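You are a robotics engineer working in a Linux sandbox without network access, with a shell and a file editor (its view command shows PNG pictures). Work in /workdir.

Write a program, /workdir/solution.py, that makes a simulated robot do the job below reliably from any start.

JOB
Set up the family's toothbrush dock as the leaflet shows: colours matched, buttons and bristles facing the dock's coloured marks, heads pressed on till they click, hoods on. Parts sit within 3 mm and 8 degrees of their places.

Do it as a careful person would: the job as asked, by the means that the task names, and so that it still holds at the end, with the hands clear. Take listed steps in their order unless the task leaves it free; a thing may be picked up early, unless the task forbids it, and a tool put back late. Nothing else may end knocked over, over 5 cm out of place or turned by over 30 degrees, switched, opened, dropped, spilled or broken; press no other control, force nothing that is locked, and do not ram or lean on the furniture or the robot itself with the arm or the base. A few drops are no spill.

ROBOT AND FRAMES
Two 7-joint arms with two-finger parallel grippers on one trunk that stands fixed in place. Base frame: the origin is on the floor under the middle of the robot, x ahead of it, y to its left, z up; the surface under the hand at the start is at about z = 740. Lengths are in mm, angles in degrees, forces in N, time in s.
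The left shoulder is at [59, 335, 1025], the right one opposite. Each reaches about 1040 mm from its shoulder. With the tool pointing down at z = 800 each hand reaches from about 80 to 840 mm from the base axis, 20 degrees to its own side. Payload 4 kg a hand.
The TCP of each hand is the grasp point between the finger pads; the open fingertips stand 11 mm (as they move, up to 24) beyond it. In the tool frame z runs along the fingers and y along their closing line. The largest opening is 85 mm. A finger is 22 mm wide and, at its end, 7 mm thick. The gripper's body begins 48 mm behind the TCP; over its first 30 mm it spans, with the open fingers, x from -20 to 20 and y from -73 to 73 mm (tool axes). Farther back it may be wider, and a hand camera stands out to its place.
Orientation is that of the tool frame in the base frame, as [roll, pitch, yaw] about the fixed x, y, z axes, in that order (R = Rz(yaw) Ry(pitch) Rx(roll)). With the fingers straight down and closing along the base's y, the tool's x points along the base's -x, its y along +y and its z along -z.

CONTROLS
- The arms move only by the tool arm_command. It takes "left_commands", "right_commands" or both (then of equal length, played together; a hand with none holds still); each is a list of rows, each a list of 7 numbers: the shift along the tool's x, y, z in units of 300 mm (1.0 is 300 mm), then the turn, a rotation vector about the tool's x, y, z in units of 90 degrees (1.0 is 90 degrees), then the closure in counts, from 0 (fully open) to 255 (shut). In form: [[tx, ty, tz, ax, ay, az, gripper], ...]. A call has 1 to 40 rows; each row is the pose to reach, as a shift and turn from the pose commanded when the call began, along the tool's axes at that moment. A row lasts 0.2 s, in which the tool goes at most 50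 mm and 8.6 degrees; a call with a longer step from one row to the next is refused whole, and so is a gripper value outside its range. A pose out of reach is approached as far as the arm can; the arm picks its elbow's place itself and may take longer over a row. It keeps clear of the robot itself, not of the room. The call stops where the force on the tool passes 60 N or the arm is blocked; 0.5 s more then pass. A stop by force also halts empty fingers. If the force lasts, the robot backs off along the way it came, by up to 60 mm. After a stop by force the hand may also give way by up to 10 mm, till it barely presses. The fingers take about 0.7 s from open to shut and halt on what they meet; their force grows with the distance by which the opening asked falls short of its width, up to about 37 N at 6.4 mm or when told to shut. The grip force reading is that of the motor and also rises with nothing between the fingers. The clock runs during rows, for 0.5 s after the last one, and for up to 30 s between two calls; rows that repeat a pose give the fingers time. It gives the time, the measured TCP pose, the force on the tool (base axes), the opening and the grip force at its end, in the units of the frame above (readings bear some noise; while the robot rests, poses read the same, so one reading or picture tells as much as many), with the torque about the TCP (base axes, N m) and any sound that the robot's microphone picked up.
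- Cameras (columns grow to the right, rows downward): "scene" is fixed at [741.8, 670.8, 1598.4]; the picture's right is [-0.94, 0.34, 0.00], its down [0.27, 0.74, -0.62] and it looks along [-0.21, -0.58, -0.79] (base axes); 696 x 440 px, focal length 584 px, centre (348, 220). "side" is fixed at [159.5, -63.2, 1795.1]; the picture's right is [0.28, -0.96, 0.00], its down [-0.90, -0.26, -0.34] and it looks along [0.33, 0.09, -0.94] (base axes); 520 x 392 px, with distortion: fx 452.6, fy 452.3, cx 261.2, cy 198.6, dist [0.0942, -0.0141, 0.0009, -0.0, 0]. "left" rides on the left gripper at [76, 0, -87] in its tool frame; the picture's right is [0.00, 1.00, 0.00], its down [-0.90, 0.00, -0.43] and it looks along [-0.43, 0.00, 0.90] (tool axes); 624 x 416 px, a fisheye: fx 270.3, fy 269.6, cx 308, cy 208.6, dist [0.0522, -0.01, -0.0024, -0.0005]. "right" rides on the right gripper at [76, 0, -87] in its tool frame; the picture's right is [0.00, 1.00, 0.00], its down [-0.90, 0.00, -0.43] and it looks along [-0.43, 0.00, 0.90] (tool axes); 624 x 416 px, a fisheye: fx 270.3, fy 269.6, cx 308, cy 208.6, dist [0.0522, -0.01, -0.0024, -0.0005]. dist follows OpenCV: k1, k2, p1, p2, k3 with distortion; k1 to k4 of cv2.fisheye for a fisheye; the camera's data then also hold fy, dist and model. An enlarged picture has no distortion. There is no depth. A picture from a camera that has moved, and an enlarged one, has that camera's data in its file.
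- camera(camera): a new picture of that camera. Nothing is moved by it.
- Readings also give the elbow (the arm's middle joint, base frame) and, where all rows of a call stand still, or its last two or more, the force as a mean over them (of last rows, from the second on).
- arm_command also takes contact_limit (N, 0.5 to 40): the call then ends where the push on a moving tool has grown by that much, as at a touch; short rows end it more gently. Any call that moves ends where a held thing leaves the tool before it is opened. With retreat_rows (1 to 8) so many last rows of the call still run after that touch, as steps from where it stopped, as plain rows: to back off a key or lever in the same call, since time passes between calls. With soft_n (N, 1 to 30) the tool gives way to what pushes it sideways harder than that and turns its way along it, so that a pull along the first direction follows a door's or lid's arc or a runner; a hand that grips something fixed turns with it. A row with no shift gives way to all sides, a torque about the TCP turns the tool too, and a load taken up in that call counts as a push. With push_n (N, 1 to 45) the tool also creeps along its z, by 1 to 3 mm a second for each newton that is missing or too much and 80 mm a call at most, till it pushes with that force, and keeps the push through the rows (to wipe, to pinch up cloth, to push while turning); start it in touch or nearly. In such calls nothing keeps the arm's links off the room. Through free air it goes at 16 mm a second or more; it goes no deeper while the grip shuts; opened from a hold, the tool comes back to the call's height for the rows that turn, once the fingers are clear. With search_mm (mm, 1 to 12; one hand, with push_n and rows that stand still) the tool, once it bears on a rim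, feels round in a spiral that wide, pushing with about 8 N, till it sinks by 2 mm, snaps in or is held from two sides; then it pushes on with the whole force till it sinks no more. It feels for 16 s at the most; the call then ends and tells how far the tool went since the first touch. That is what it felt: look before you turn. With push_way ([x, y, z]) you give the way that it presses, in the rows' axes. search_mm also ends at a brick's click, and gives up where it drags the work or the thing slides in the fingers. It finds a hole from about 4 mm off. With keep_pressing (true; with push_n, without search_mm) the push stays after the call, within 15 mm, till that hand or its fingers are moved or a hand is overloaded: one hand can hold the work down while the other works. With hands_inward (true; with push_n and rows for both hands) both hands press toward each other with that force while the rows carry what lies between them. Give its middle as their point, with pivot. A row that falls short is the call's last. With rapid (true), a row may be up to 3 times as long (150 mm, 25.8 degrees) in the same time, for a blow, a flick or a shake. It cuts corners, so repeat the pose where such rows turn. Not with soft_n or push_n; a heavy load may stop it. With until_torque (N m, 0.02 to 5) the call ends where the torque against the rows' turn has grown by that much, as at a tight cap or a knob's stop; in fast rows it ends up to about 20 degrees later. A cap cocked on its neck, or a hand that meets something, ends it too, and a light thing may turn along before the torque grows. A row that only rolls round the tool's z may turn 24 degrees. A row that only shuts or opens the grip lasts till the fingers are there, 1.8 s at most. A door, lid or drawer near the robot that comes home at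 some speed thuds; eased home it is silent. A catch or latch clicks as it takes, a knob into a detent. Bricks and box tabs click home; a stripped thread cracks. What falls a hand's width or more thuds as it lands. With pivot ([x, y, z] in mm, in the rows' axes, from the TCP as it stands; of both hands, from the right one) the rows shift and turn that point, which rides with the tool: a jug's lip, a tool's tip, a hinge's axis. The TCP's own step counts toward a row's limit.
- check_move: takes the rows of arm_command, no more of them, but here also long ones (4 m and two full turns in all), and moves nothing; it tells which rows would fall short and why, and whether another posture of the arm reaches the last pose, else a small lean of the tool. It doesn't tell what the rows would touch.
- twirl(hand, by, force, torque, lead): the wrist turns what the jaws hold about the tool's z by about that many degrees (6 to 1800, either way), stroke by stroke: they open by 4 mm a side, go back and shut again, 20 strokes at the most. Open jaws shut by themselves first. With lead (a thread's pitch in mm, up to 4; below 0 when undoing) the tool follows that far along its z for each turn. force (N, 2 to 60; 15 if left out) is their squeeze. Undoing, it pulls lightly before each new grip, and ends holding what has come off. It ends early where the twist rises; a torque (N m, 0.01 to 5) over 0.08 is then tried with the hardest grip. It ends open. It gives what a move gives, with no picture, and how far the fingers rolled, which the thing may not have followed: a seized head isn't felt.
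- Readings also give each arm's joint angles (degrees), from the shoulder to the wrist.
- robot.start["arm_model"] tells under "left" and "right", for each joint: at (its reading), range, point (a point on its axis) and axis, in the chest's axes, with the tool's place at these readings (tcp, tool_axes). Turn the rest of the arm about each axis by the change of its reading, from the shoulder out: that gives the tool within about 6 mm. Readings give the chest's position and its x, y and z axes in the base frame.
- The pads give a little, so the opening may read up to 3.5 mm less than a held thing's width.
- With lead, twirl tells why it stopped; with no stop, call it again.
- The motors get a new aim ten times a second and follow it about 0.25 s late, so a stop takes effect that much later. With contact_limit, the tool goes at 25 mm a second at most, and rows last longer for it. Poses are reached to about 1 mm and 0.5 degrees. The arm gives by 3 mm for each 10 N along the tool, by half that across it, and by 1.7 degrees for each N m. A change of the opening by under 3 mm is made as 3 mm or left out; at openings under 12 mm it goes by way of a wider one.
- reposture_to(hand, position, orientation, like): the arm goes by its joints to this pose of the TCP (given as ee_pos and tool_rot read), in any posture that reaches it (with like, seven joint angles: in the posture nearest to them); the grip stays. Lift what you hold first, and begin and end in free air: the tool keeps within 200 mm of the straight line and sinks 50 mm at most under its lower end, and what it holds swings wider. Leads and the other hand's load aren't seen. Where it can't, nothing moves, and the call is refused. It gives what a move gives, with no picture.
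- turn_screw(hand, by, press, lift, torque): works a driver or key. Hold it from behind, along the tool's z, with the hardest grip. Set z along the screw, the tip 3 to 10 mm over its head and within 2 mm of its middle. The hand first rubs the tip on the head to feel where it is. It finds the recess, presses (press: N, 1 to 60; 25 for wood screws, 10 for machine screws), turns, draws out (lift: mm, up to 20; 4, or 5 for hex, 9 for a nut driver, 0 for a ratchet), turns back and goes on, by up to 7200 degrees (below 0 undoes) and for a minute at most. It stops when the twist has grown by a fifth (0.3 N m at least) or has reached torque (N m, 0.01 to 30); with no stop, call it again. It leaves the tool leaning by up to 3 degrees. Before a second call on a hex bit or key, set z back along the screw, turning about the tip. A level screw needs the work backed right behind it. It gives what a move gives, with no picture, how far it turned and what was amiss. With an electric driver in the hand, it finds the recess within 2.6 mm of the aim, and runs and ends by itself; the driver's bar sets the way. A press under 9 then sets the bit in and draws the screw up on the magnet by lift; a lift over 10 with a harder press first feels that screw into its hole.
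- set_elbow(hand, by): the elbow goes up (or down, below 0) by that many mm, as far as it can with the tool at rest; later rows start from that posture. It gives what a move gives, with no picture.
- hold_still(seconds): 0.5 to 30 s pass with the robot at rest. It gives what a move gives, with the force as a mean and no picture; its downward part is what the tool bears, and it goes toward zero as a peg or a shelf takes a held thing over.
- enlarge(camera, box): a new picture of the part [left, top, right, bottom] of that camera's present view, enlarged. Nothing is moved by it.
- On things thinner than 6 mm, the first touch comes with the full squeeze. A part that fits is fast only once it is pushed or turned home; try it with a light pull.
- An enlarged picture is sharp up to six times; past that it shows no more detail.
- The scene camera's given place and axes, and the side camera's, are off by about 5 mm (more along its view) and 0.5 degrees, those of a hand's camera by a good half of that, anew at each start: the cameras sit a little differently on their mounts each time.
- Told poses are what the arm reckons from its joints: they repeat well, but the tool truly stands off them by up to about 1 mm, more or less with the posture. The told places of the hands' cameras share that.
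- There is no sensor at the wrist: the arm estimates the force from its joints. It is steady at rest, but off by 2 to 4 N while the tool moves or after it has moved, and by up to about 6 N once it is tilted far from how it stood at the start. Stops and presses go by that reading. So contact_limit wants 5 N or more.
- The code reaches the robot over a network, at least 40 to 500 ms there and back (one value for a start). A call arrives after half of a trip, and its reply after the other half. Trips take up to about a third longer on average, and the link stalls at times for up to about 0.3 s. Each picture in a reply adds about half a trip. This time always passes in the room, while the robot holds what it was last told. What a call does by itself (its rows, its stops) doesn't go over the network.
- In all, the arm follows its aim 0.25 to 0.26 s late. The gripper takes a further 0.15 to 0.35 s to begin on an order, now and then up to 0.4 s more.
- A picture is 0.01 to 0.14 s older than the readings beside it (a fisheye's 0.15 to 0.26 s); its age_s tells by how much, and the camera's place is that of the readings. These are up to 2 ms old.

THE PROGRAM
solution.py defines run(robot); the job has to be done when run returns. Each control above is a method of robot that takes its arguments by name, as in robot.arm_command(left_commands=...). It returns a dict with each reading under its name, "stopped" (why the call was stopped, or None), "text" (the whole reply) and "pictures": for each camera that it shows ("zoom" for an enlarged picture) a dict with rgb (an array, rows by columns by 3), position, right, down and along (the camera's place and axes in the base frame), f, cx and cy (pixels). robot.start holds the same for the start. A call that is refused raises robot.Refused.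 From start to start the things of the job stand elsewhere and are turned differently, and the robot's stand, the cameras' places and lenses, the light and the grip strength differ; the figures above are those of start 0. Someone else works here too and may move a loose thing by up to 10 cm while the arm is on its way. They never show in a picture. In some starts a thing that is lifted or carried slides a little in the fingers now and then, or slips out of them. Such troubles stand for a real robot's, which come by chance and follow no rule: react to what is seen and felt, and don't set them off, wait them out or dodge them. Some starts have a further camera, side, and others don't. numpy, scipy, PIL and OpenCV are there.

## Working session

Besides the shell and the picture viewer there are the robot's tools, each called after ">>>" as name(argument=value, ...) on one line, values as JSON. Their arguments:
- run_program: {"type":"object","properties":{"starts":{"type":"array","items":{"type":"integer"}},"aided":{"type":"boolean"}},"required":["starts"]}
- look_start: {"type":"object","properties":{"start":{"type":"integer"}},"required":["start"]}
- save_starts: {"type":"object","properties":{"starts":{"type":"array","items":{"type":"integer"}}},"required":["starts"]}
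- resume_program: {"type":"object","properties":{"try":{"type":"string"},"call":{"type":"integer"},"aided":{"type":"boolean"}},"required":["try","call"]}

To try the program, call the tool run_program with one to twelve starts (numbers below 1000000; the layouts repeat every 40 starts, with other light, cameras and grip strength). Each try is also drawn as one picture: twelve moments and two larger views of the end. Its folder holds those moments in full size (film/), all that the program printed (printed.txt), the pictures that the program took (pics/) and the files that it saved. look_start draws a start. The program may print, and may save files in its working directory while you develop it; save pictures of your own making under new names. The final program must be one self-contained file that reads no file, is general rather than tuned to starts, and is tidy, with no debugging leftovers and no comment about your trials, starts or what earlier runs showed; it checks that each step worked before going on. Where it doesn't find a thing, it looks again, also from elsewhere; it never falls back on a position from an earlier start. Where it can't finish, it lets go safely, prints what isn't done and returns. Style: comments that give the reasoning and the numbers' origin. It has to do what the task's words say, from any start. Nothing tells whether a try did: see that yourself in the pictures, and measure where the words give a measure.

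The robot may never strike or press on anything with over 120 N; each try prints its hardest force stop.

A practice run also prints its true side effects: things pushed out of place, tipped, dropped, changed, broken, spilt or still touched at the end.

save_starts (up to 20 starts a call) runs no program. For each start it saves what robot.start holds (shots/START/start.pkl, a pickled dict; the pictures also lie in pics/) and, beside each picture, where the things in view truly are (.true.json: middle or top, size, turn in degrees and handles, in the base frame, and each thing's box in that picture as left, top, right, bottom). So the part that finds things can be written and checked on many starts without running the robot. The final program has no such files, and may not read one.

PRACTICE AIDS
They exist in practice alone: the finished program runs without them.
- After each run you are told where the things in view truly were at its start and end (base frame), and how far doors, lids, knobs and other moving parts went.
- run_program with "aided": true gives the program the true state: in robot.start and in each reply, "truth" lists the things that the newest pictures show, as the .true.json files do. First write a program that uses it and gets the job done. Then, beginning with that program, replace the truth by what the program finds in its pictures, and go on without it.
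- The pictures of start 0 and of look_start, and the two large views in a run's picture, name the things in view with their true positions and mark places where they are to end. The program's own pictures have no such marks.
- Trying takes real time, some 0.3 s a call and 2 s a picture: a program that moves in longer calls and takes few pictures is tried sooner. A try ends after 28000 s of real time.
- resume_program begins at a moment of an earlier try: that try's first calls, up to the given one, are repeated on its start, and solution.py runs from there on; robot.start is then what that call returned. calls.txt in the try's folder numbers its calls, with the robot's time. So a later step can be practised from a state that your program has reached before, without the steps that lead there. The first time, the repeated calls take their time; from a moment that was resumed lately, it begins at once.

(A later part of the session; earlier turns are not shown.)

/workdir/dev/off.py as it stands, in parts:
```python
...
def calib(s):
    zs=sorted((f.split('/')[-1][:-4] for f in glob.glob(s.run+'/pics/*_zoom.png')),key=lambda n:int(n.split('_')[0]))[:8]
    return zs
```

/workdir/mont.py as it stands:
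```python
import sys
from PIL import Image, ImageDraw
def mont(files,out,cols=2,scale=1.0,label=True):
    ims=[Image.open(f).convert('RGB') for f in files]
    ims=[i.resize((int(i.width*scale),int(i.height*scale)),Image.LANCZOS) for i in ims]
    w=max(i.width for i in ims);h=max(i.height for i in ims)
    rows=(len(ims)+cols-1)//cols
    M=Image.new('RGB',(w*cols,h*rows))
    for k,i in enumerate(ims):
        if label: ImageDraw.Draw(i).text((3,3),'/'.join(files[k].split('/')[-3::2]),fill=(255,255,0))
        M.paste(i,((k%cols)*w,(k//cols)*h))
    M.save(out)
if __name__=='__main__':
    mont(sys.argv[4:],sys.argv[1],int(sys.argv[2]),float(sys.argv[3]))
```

View /tmp/m.png

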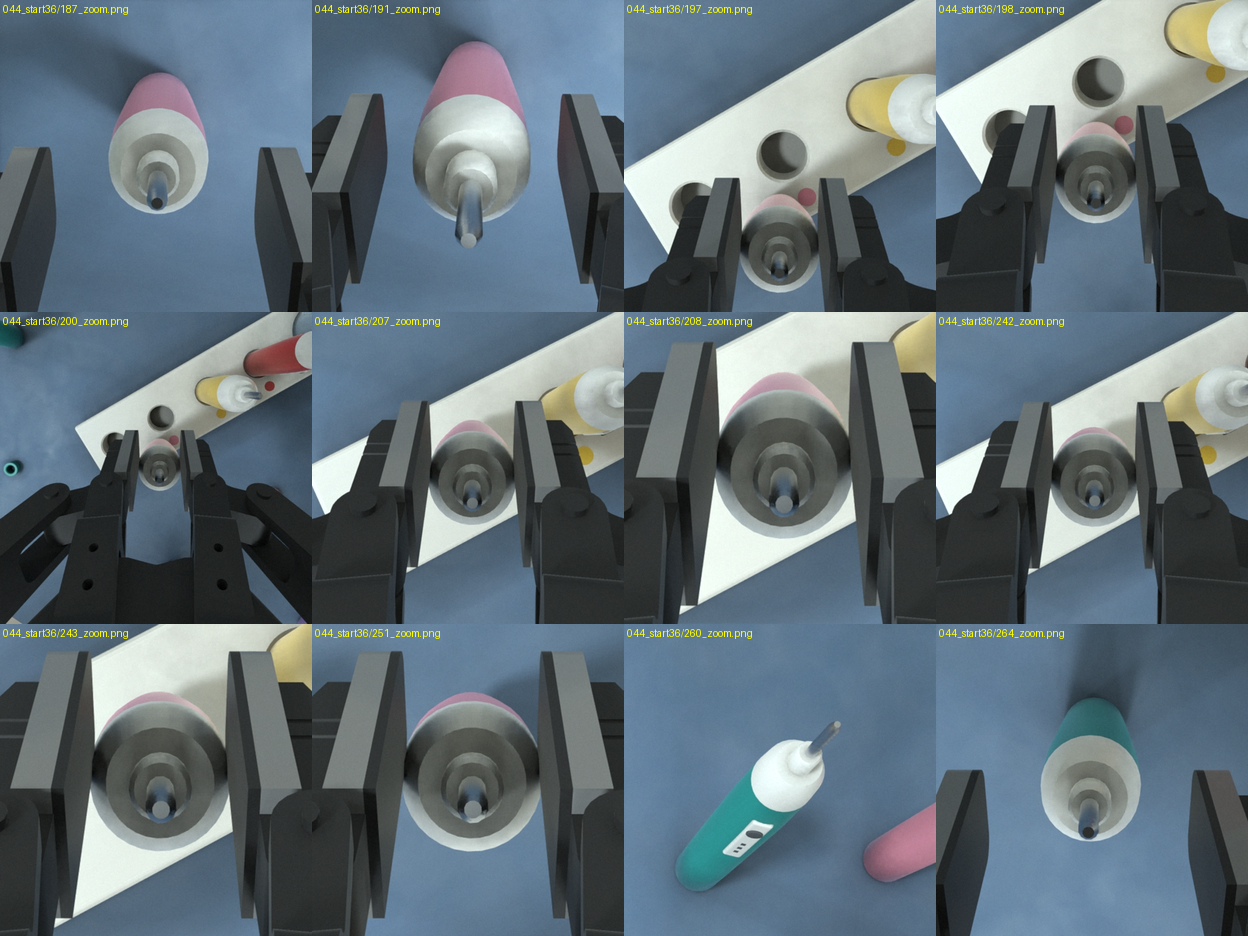

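>>> run_program(starts=[441,523,605,687,769,851,933,1015])

```text
start 441: the program ran to its end; ended at 1204 s after 659 calls; force stops 0; side effects: none; picture: runs/045_start441/film.png
truly, at the start (base frame, mm): toothbrush dock middle [636.0, -258.0, 757.0], turned 82.0 degrees; rinsing beaker middle [465.0, -502.0, 780.0], turned -174.0 degrees; teal toothbrush handle middle [684.0, 327.0, 825.0], turned -52.0 degrees; teal collar ring middle [467.0, 129.0, 744.0], turned -80.0 degrees; bristle hood middle [591.0, 73.0, 754.0], turned -60.0 degrees; pink toothbrush handle middle [426.0, 325.0, 825.0], turned -136.0 degrees; pink collar ring middle [342.0, -101.0, 744.0], turned 64.0 degrees; bristle hood middle [533.0, 117.0, 754.0], turned -8.0 degrees; yellow toothbrush handle middle [683.0, 133.0, 825.0], turned -6.0 degrees; yellow collar ring middle [601.0, -2.0, 744.0], turned 16.0 degrees; bristle hood middle [552.0, 6.0, 754.0], turned -96.0 degrees; red toothbrush handle middle [459.0, 260.0, 825.0], turned -80.0 degrees; red collar ring middle [529.0, -130.0, 744.0], turned -154.0 degrees; bristle hood middle [415.0, -155.0, 754.0], turned 63.0 degrees; toothbrush head middle [504.0, -274.0, 793.0], turned -98.0 degrees; toothbrush head middle [497.0, -324.0, 793.0], turned -98.0 degrees
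truly, at the end (base frame, mm): toothbrush dock middle [636.0, -258.0, 757.0], turned 82.0 degrees; rinsing beaker middle [653.0, -140.0, 802.0], turned 88.0 degrees; teal toothbrush handle middle [617.0, -391.0, 833.0], turned 82.0 degrees; teal collar ring middle [617.0, -392.0, 893.0], turned 2.0 degrees; bristle hood middle [630.0, -333.0, 961.0], turned -99.0 degrees; pink toothbrush handle middle [625.0, -332.0, 833.0], turned 82.0 degrees; pink collar ring middle [626.0, -332.0, 893.0], turned -170.0 degrees; bristle hood middle [647.0, -215.0, 961.0], turned -99.0 degrees; yellow toothbrush handle middle [634.0, -273.0, 833.0], turned 82.0 degrees; yellow collar ring middle [634.0, -273.0, 893.0], turned 98.0 degrees; bristle hood middle [639.0, -273.0, 962.0], turned -98.0 degrees; red toothbrush handle middle [643.0, -214.0, 833.0], turned 82.0 degrees; red collar ring middle [643.0, -214.0, 893.0], turned 46.0 degrees; bristle hood middle [622.0, -392.0, 961.0], turned 82.0 degrees; toothbrush head middle [619.0, -392.0, 935.0], turned 82.0 degrees; toothbrush head middle [628.0, -333.0, 935.0], turned 81.0 degrees
The dock is set up.

start 523: the program ran to its end; ended at 1344 s after 652 calls; force stops 0; side effects: none; picture: runs/045_start523/film.png
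truly, at the start (base frame, mm): toothbrush dock middle [643.0, -20.0, 757.0], turned -90.0 degrees; rinsing beaker middle [456.0, -244.0, 780.0], turned 151.0 degrees; teal toothbrush handle middle [736.0, 235.0, 825.0], turned -99.0 degrees; teal collar ring middle [532.0, 10.0, 744.0], turned 104.0 degrees; bristle hood middle [557.0, -158.0, 754.0], turned -77.0 degrees; pink toothbrush handle middle [478.0, 395.0, 825.0], turned -133.0 degrees; pink collar ring middle [791.0, 119.0, 744.0], turned -172.0 degrees; bristle hood middle [765.0, -71.0, 754.0], turned -66.0 degrees; yellow toothbrush handle middle [753.0, 296.0, 825.0], turned -70.0 degrees; yellow collar ring middle [572.0, 318.0, 744.0], turned 96.0 degrees; bristle hood middle [469.0, 113.0, 754.0], turned 159.0 degrees; red toothbrush handle middle [530.0, 227.0, 825.0], turned -105.0 degrees; red collar ring middle [468.0, -20.0, 744.0], turned 121.0 degrees; bristle hood middle [560.0, 73.0, 754.0], turned 15.0 degrees; toothbrush head middle [596.0, -244.0, 793.0], turned -112.0 degrees; toothbrush head middle [578.0, -291.0, 793.0], turned -112.0 degrees
truly, at the end (base frame, mm): toothbrush dock middle [643.0, -20.0, 757.0], turned -90.0 degrees; rinsing beaker middle [643.0, -137.0, 802.0], turned 151.0 degrees; teal toothbrush handle middle [643.0, 115.0, 833.0], turned -90.0 degrees; teal collar ring middle [643.0, 115.0, 893.0], turned 13.0 degrees; bristle hood middle [638.0, -64.0, 961.0], turned -90.0 degrees; pink toothbrush handle middle [643.0, 56.0, 833.0], turned -90.0 degrees; pink collar ring middle [643.0, 56.0, 893.0], turned 128.0 degrees; bristle hood middle [637.0, 115.0, 962.0], turned -90.0 degrees; yellow toothbrush handle middle [643.0, -5.0, 833.0], turned -90.0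 degrees; yellow collar ring middle [643.0, -5.0, 893.0], turned 9.0 degrees; bristle hood middle [638.0, -5.0, 961.0], turned -91.0 degrees; red toothbrush handle middle [643.0, -64.0, 833.0], turned -90.0 degrees; red collar ring middle [643.0, -64.0, 893.0], turned 30.0 degrees; bristle hood middle [638.0, 56.0, 961.0], turned 91.0 degrees; toothbrush head middle [640.0, 115.0, 936.0], turned -91.0 degrees; toothbrush head middle [640.0, -64.0, 935.0], turned -91.0 degrees
Setback: the yellow collar ring isn't where it was.
The dock is set up.

start 605: the program ran to its end; ended at 1436 s after 766 calls; force stops 0; side effects: none; picture: runs/045_start605/film.png
truly, at the start (base frame, mm): toothbrush dock middle [668.0, 136.0, 757.0], turned 10.0 degrees; rinsing beaker middle [645.0, 6.0, 780.0], turned 144.0 degrees; teal toothbrush handle middle [664.0, 423.0, 825.0], turned -44.0 degrees; teal collar ring middle [459.0, -65.0, 744.0], turned 118.0 degrees; bristle hood middle [439.0, 214.0, 754.0], turned 70.0 degrees; pink toothbrush handle middle [421.0, 317.0, 825.0], turned -144.0 degrees; pink collar ring middle [752.0, 8.0, 744.0], turned -18.0 degrees; bristle hood middle [510.0, -340.0, 754.0], turned -127.0 degrees; yellow toothbrush handle middle [545.0, 267.0, 825.0], turned -60.0 degrees; yellow collar ring middle [493.0, 237.0, 744.0], turned 177.0 degrees; bristle hood middle [519.0, 13.0, 754.0], turned 150.0 degrees; red toothbrush handle middle [610.0, 272.0, 825.0], turned -80.0 degrees; red collar ring middle [514.0, 361.0, 744.0], turned 88.0 degrees; bristle hood middle [448.0, 86.0, 754.0], turned 6.0 degrees; toothbrush head middle [543.0, -115.0, 793.0], turned -57.0 degrees; toothbrush head middle [570.0, -157.0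, 793.0], turned -57.0 degrees
truly, at the end (base frame, mm): toothbrush dock middle [668.0, 136.0, 757.0], turned 10.0 degrees; rinsing beaker middle [784.0, 157.0, 802.0], turned 123.0 degrees; teal toothbrush handle middle [535.0, 113.0, 833.0], turned 10.0 degrees; teal collar ring middle [535.0, 113.0, 893.0], turned 127.0 degrees; bristle hood middle [713.0, 139.0, 961.0], turned 10.0 degrees; pink toothbrush handle middle [594.0, 123.0, 833.0], turned 10.0 degrees; pink collar ring middle [594.0, 124.0, 893.0], turned 1.0 degrees; bristle hood middle [536.0, 108.0, 961.0], turned -170.0 degrees; yellow toothbrush handle middle [653.0, 133.0, 833.0], turned 10.0 degrees; yellow collar ring middle [653.0, 134.0, 893.0], turned -142.0 degrees; bristle hood middle [654.0, 128.0, 961.0], turned 10.0 degrees; red toothbrush handle middle [713.0, 144.0, 833.0], turned 10.0 degrees; red collar ring middle [713.0, 144.0, 893.0], turned -17.0 degrees; bristle hood middle [595.0, 118.0, 961.0], turned 11.0 degrees; toothbrush head middle [713.0, 141.0, 935.0], turned 9.0 degrees; toothbrush head middle [654.0, 130.0, 935.0], turned 9.0 degrees
Setback: the red collar ring slipped out of the fingers.
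Setback: the fingers didn't close well on the pink collar ring.
Setback: the red collar ring slipped out of the fingers.
Setback: the red collar ring slipped out of the fingers.
The dock is set up.

start 687: the program ran to its end; ended at 2788 s after 1478 calls; force stops 0; side effects: none; picture: runs/045_start687/film.png
truly, at the start (base frame, mm): toothbrush dock middle [794.0, -66.0, 757.0], turned -106.0 degrees; rinsing beaker middle [655.0, -57.0, 780.0], turned -161.0 degrees; teal toothbrush handle middle [817.0, 194.0, 825.0], turned -40.0 degrees; teal collar ring middle [598.0, 52.0, 744.0], turned 134.0 degrees; bristle hood middle [780.0, -270.0, 754.0], turned -146.0 degrees; pink toothbrush handle middle [606.0, 315.0, 825.0], turned -127.0 degrees; pink collar ring middle [692.0, 269.0, 744.0], turned 133.0 degrees; bristle hood middle [680.0, 114.0, 754.0], turned -156.0 degrees; yellow toothbrush handle middle [674.0, 164.0, 825.0], turned -70.0 degrees; yellow collar ring middle [729.0, 340.0, 744.0], turned 65.0 degrees; bristle hood middle [589.0, -376.0, 754.0], turned -70.0 degrees; red toothbrush handle middle [516.0, 136.0, 825.0], turned -87.0 degrees; red collar ring middle [574.0, -198.0, 744.0], turned 26.0 degrees; bristle hood middle [567.0, 156.0, 754.0], turned 152.0 degrees; toothbrush head middle [657.0, -310.0, 793.0], turned -94.0 degrees; toothbrush head middle [653.0, -360.0, 793.0], turned -94.0 degrees
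truly, at the end (base frame, mm): toothbrush dock middle [794.0, -66.0, 757.0], turned -106.0 degrees; rinsing beaker middle [761.0, -179.0, 802.0], turned -162.0 degrees; teal toothbrush handle middle [831.0, 64.0, 833.0], turned -111.0 degrees; teal collar ring middle [830.0, 64.0, 893.0], turned -173.0 degrees; bristle hood middle [777.0, -108.0, 961.0], turned -105.0 degrees; pink toothbrush handle middle [815.0, 6.0, 833.0], turned -105.0 degrees; pink collar ring middle [815.0, 6.0, 893.0], turned 57.0 degrees; bristle hood middle [810.0, 8.0, 961.0], turned -106.0 degrees; yellow toothbrush handle middle [798.0, -51.0, 833.0], turned -106.0 degrees; yellow collar ring middle [798.0, -51.0, 893.0], turned -12.0 degrees; bristle hood middle [794.0, -50.0, 961.0], turned 74.0 degrees; red toothbrush handle middle [782.0, -109.0, 833.0], turned -106.0 degrees; red collar ring middle [782.0, -109.0, 893.0], turned 85.0 degrees; bristle hood middle [703.0, 98.0, 754.0], turned 105.0 degrees; toothbrush head middle [779.0, -108.0, 935.0], turned -105.0 degrees; toothbrush head middle [796.0, -50.0, 935.0], turned -106.0 degrees
Setback: the right hand can't get there.
Setback: the right hand can't get there.
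Setback: the right hand can't get there.
Setback: the right hand can't get there.
Setback: the hood won't go on.
Setback: the hood won't go on.
Setback: the hood won't go on.
Setback: the hood won't go on.
Setback: the hood won't go on.
Setback: the hood won't go on.
Setback: the hood won't go on.
Setback: the hood won't go on.
Setback: the hood won't go on.
Not done: teal's hood.
Placed, but not seen to sit right: head, teal handle, teal collar ring.

start 769: the program ran to its end; ended at 1333 s after 728 calls; force stops 0; side effects: none; picture: runs/045_start769/film.png
truly, at the start (base frame, mm): toothbrush dock middle [676.0, -58.0, 757.0], turned 90.0 degrees; rinsing beaker middle [629.0, -416.0, 780.0], turned 26.0 degrees; teal toothbrush handle middle [716.0, 202.0, 825.0], turned -47.0 degrees; teal collar ring middle [608.0, 101.0, 744.0], turned -18.0 degrees; bristle hood middle [390.0, -334.0, 754.0], turned -68.0 degrees; pink toothbrush handle middle [424.0, 281.0, 825.0], turned -105.0 degrees; pink collar ring middle [460.0, -248.0, 744.0], turned 42.0 degrees; bristle hood middle [549.0, -119.0, 754.0], turned -99.0 degrees; yellow toothbrush handle middle [556.0, 176.0, 825.0], turned -48.0 degrees; yellow collar ring middle [632.0, 391.0, 744.0], turned 166.0 degrees; bristle hood middle [430.0, -455.0, 754.0], turned -61.0 degrees; red toothbrush handle middle [483.0, 117.0, 825.0], turned -73.0 degrees; red collar ring middle [522.0, -65.0, 744.0], turned -173.0 degrees; bristle hood middle [523.0, -25.0, 754.0], turned -129.0 degrees; toothbrush head middle [542.0, -251.0, 793.0], turned -99.0 degrees; toothbrush head middle [535.0, -300.0, 793.0], turned -99.0 degrees
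truly, at the end (base frame, mm): toothbrush dock middle [676.0, -58.0, 757.0], turned 90.0 degrees; rinsing beaker middle [675.0, 60.0, 802.0], turned 10.0 degrees; teal toothbrush handle middle [677.0, -192.0, 833.0], turned 89.0 degrees; teal collar ring middle [677.0, -192.0, 893.0], turned 11.0 degrees; bristle hood middle [681.0, -192.0, 962.0], turned -89.0 degrees; pink toothbrush handle middle [677.0, -132.0, 833.0], turned 90.0 degrees; pink collar ring middle [677.0, -132.0, 893.0], turned -49.0 degrees; bristle hood middle [681.0, -72.0, 961.0], turned -89.0 degrees; yellow toothbrush handle middle [677.0, -72.0, 833.0], turned 90.0 degrees; yellow collar ring middle [677.0, -72.0, 893.0], turned 73.0 degrees; bristle hood middle [681.0, -132.0, 961.0], turned -88.0 degrees; red toothbrush handle middle [676.0, -13.0, 833.0], turned 90.0 degrees; red collar ring middle [676.0, -13.0, 893.0], turned -100.0 degrees; bristle hood middle [681.0, -12.0, 961.0], turned -90.0 degrees; toothbrush head middle [680.0, -192.0, 936.0], turned 91.0 degrees; toothbrush head middle [680.0, -132.0, 935.0], turned 90.0 degrees
Setback: the teal collar ring slipped out of the fingers.
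The dock is set up.

start 851: the program ran to its end; ended at 1307 s after 738 calls; force stops 0; side effects: none; picture: runs/045_start851/film.png
truly, at the start (base frame, mm): toothbrush dock middle [742.0, 7.0, 757.0], turned 95.0 degrees; rinsing beaker middle [488.0, -225.0, 780.0], turned 125.0 degrees; teal toothbrush handle middle [671.0, 489.0, 825.0], turned -95.0 degrees; teal collar ring middle [538.0, 59.0, 744.0], turned 30.0 degrees; bristle hood middle [611.0, 214.0, 754.0], turned -35.0 degrees; pink toothbrush handle middle [473.0, 442.0, 825.0], turned -149.0 degrees; pink collar ring middle [620.0, 316.0, 744.0], turned -47.0 degrees; bristle hood middle [519.0, -3.0, 754.0], turned 31.0 degrees; yellow toothbrush handle middle [786.0, 365.0, 825.0], turned -79.0 degrees; yellow collar ring middle [533.0, 297.0, 744.0], turned -69.0 degrees; bristle hood middle [591.0, -13.0, 754.0], turned 140.0 degrees; red toothbrush handle middle [561.0, 378.0, 825.0], turned -65.0 degrees; red collar ring middle [496.0, 204.0, 744.0], turned -134.0 degrees; bristle hood middle [643.0, -18.0, 754.0], turned -40.0 degrees; toothbrush head middle [594.0, -157.0, 793.0], turned -80.0 degrees; toothbrush head middle [603.0, -206.0, 793.0], turned -80.0 degrees
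truly, at the end (base frame, mm): toothbrush dock middle [742.0, 7.0, 757.0], turned 95.0 degrees; rinsing beaker middle [731.0, 125.0, 802.0], turned -152.0 degrees; teal toothbrush handle middle [754.0, -127.0, 833.0], turned 95.0 degrees; teal collar ring middle [754.0, -127.0, 893.0], turned -40.0 degrees; bristle hood middle [759.0, -127.0, 961.0], turned -85.0 degrees; pink toothbrush handle middle [749.0, -67.0, 833.0], turned 95.0 degrees; pink collar ring middle [748.0, -67.0, 893.0], turned -23.0 degrees; bristle hood middle [748.0, -7.0, 961.0], turned -85.0 degrees; yellow toothbrush handle middle [744.0, -8.0, 833.0], turned 92.0 degrees; yellow collar ring middle [744.0, -8.0, 893.0], turned -154.0 degrees; bristle hood middle [754.0, -67.0, 961.0], turned 95.0 degrees; red toothbrush handle middle [739.0, 51.0, 833.0], turned 94.0 degrees; red collar ring middle [739.0, 52.0, 893.0], turned -68.0 degrees; bristle hood middle [743.0, 51.0, 961.0], turned -85.0 degrees; toothbrush head middle [757.0, -127.0, 935.0], turned 95.0 degrees; toothbrush head middle [741.0, 52.0, 935.0], turned 95.0 degrees
The dock is set up.

start 933: the program ran to its end; ended at 1183 s after 649 calls; force stops 0; side effects: none; picture: runs/045_start933/film.png
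truly, at the start (base frame, mm): toothbrush dock middle [781.0, 73.0, 757.0], turned 7.0 degrees; rinsing beaker middle [723.0, -360.0, 780.0], turned -116.0 degrees; teal toothbrush handle middle [740.0, 372.0, 825.0], turned -72.0 degrees; teal collar ring middle [410.0, 346.0, 744.0], turned 15.0 degrees; bristle hood middle [724.0, -124.0, 754.0], turned -103.0 degrees; pink toothbrush handle middle [473.0, 328.0, 825.0], turned -124.0 degrees; pink collar ring middle [639.0, -65.0, 744.0], turned 8.0 degrees; bristle hood middle [498.0, -35.0, 754.0], turned 156.0 degrees; yellow toothbrush handle middle [725.0, 246.0, 825.0], turned -52.0 degrees; yellow collar ring middle [519.0, 190.0, 744.0], turned -34.0 degrees; bristle hood middle [641.0, -106.0, 754.0], turned -70.0 degrees; red toothbrush handle middle [610.0, 339.0, 825.0], turned -87.0 degrees; red collar ring middle [563.0, 210.0, 744.0], turned 36.0 degrees; bristle hood middle [527.0, 5.0, 754.0], turned -173.0 degrees; toothbrush head middle [463.0, -194.0, 793.0], turned -102.0 degrees; toothbrush head middle [453.0, -242.0, 793.0], turned -102.0 degrees
truly, at the end (base frame, mm): toothbrush dock middle [781.0, 73.0, 757.0], turned 7.0 degrees; rinsing beaker middle [898.0, 87.0, 802.0], turned -19.0 degrees; teal toothbrush handle middle [646.0, 58.0, 833.0], turned 7.0 degrees; teal collar ring middle [646.0, 58.0, 893.0], turned -113.0 degrees; bristle hood middle [826.0, 74.0, 961.0], turned -174.0 degrees; pink toothbrush handle middle [706.0, 65.0, 833.0], turned 7.0 degrees; pink collar ring middle [706.0, 65.0, 893.0], turned 61.0 degrees; bristle hood middle [707.0, 60.0, 961.0], turned -173.0 degrees; yellow toothbrush handle middle [766.0, 71.0, 833.0], turned 6.0 degrees; yellow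 collar ring middle [766.0, 71.0, 893.0], turned -117.0 degrees; bristle hood middle [766.0, 67.0, 961.0], turned -173.0 degrees; red toothbrush handle middle [825.0, 79.0, 833.0], turned 7.0 degrees; red collar ring middle [825.0, 79.0, 893.0], turned 88.0 degrees; bristle hood middle [647.0, 53.0, 961.0], turned -175.0 degrees; toothbrush head middle [825.0, 76.0, 935.0], turned 5.0 degrees; toothbrush head middle [766.0, 69.0, 935.0], turned 7.0 degrees
The dock is set up.

start 1015: the program ran to its end; ended at 1192 s after 700 calls; force stops 0; side effects: none; picture: runs/045_start1015/film.png
truly, at the start (base frame, mm): toothbrush dock middle [639.0, 136.0, 757.0], turned -94.0 degrees; rinsing beaker middle [681.0, -110.0, 780.0], turned 47.0 degrees; teal toothbrush handle middle [626.0, 489.0, 825.0], turned -50.0 degrees; teal collar ring middle [454.0, 66.0, 744.0], turned 110.0 degrees; bristle hood middle [378.0, 281.0, 754.0], turned 27.0 degrees; pink toothbrush handle middle [427.0, 388.0, 825.0], turned -150.0 degrees; pink collar ring middle [355.0, 14.0, 744.0], turned 40.0 degrees; bristle hood middle [488.0, 173.0, 754.0], turned -127.0 degrees; yellow toothbrush handle middle [518.0, 331.0, 825.0], turned -7.0 degrees; yellow collar ring middle [553.0, 51.0, 744.0], turned -162.0 degrees; bristle hood middle [523.0, 241.0, 754.0], turned 144.0 degrees; red toothbrush handle middle [432.0, 268.0, 825.0], turned -98.0 degrees; red collar ring middle [406.0, 206.0, 744.0], turned -148.0 degrees; bristle hood middle [392.0, -106.0, 754.0], turned -114.0 degrees; toothbrush head middle [563.0, -137.0, 793.0], turned -115.0 degrees; toothbrush head middle [542.0, -183.0, 793.0], turned -115.0 degrees
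truly, at the end (base frame, mm): toothbrush dock middle [639.0, 136.0, 757.0], turned -94.0 degrees; rinsing beaker middle [631.0, 18.0, 802.0], turned -16.0 degrees; teal toothbrush handle middle [648.0, 270.0, 833.0], turned -94.0 degrees; teal collar ring middle [648.0, 270.0, 893.0], turned 15.0 degrees; bristle hood middle [643.0, 270.0, 961.0], turned -93.0 degrees; pink toothbrush handle middle [644.0, 211.0, 833.0], turned -95.0 degrees; pink collar ring middle [644.0, 210.0, 893.0], turned -53.0 degrees; bristle hood middle [640.0, 211.0, 961.0], turned 87.0 degrees; yellow toothbrush handle middle [640.0, 151.0, 833.0], turned -94.0 degrees; yellow collar ring middle [641.0, 151.0, 893.0], turned 107.0 degrees; bristle hood middle [636.0, 150.0, 961.0], turned 85.0 degrees; red toothbrush handle middle [637.0, 91.0, 833.0], turned -94.0 degrees; red collar ring middle [637.0, 91.0, 893.0], turned 119.0 degrees; bristle hood middle [632.0, 92.0, 961.0], turned -93.0 degrees; toothbrush head middle [642.0, 211.0, 935.0], turned -93.0 degrees; toothbrush head middle [634.0, 92.0, 935.0], turned -93.0 degrees
Setback: the beaker isn't where it was.
Setback: the teal collar ring isn't where it was.
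The dock is set up.
```

```bash
cd /workdir && md5sum solution.py; ls runs/045_start687/pics | grep png | wc -l; ls runs/045_start687/pics | grep png | sort -n | sed -n 120,260p | sed 's/_zoom.png//' | tr '\n' ' '
```

```text
77250be12c327f6e8dfc259fd030ead7  solution.py
407
604 614 619 623 626 631 643 646 652 654 655 660 663 665 666 671 675 677 678 683 686 688 689 694 697 699 700 705 708 710 711 717 721 728 730 742 745 748 753 756 761 763 764 773 779 782 787 789 790 800 804 810 813 819 821 822 827 831 833 834 839 842 844 845 850 853 855 856 861 864 866 867 872 875 877 878 884 888 895 898 901 905 908 913 915 916 921 924 926 927 933 936 938 939 944 947 949 950 955 958 960 961 966 969 971 972 977 981 990 993 996 1000 1003 1008 1010 1011 1016 1019 1021 1022 1027 1030 1032 1033 1038 1041 1043 1044 1050 1053 1055 1056 1061 1064 1066 1067 1072 1076 1083 1086 1089 
```

View /workdir/runs/045_start687/film.png

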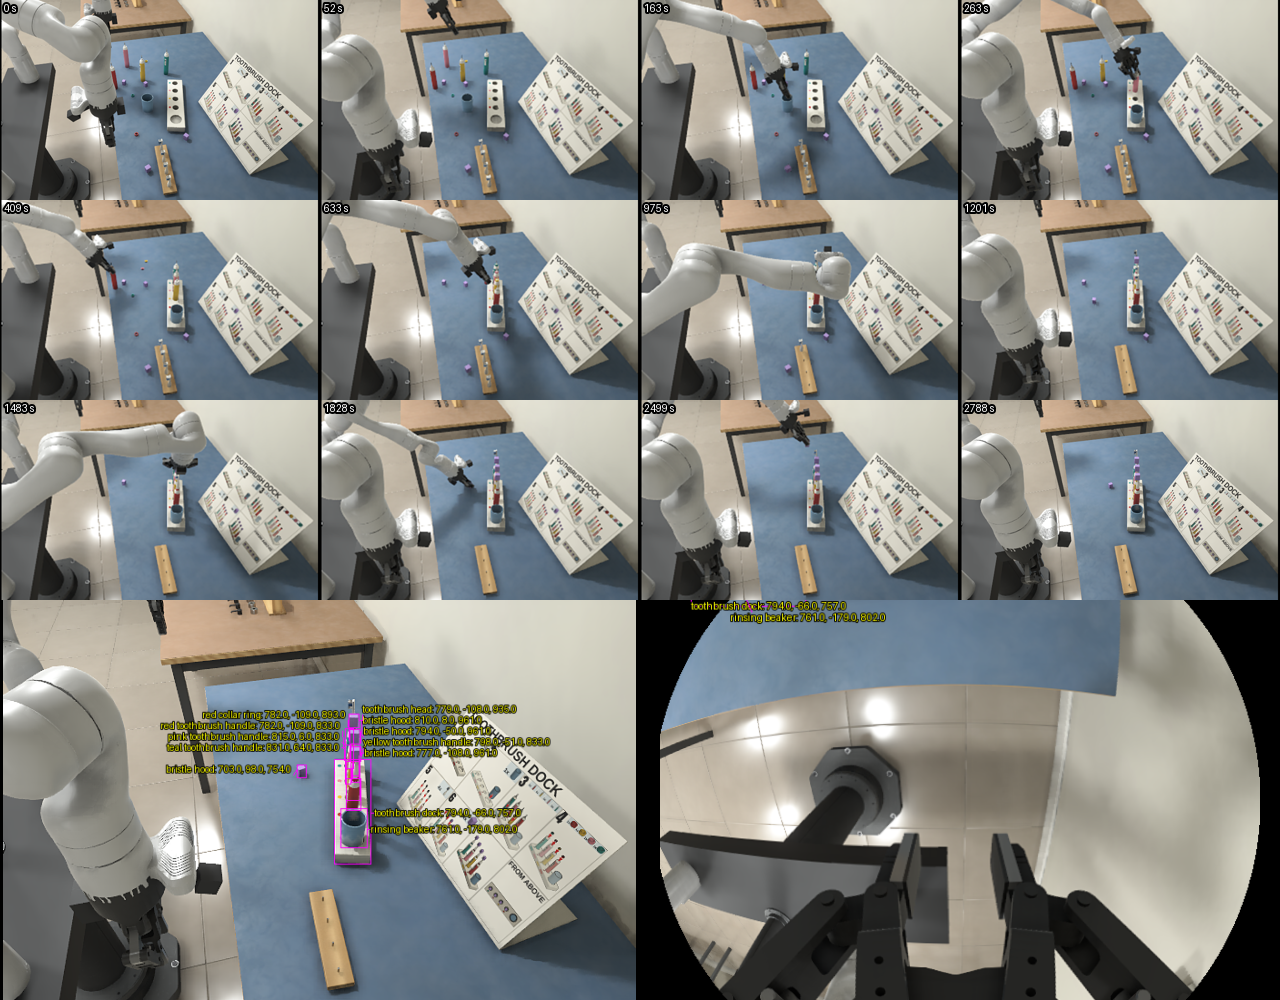

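```bash
cd /workdir && python3 mont.py /tmp/m.png 5 0.41 $(for n in 643 646 652 654 655 660 663 665 666 671 675 677 678 683 686 710 711 721 728 730; do echo runs/045_start687/pics/${n}_zoom.png; done)
```

```text
(no output)
```

View /tmp/m.png

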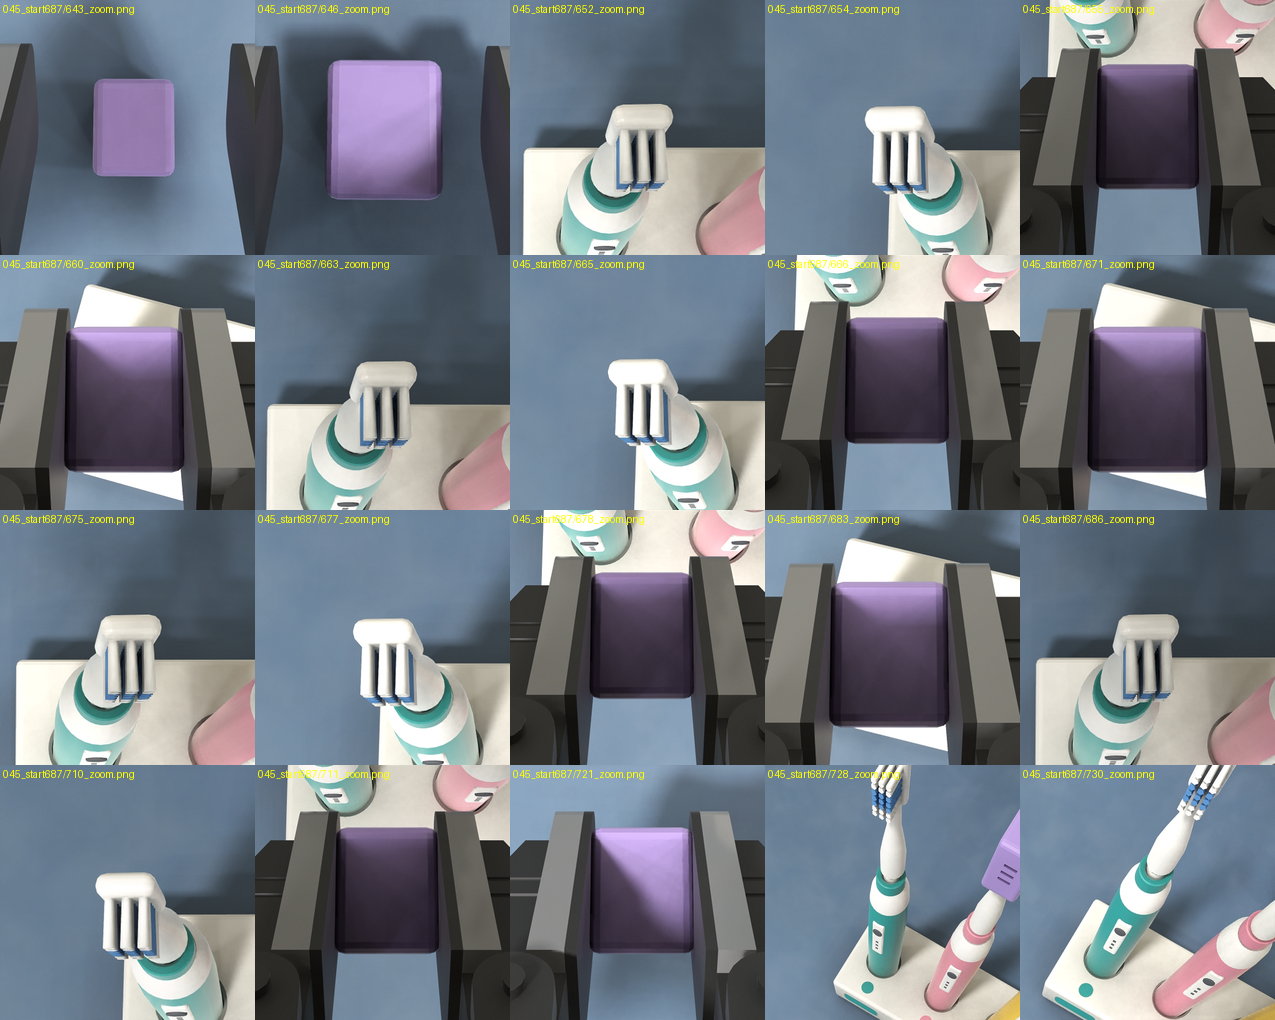

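```bash
cd /workdir && ls runs/045_start687/pics | grep png | sort -n | sed -n 78,126p | sed 's/_zoom.png//' | tr '\n' ' '; python3 mont.py /tmp/m.png 6 0.34 $(ls runs/045_start687/pics/*.png | sort -t/ -k4 -n | sed -n 90,125p)
```

```text
338 339 348 352 356 360 364 367 374 376 377 404 408 411 414 421 432 436 441 443 444 471 479 487 496 505 508 514 517 518 539 543 546 552 554 555 584 590 593 596 601 603 604 614 619 623 626 631 643 
```

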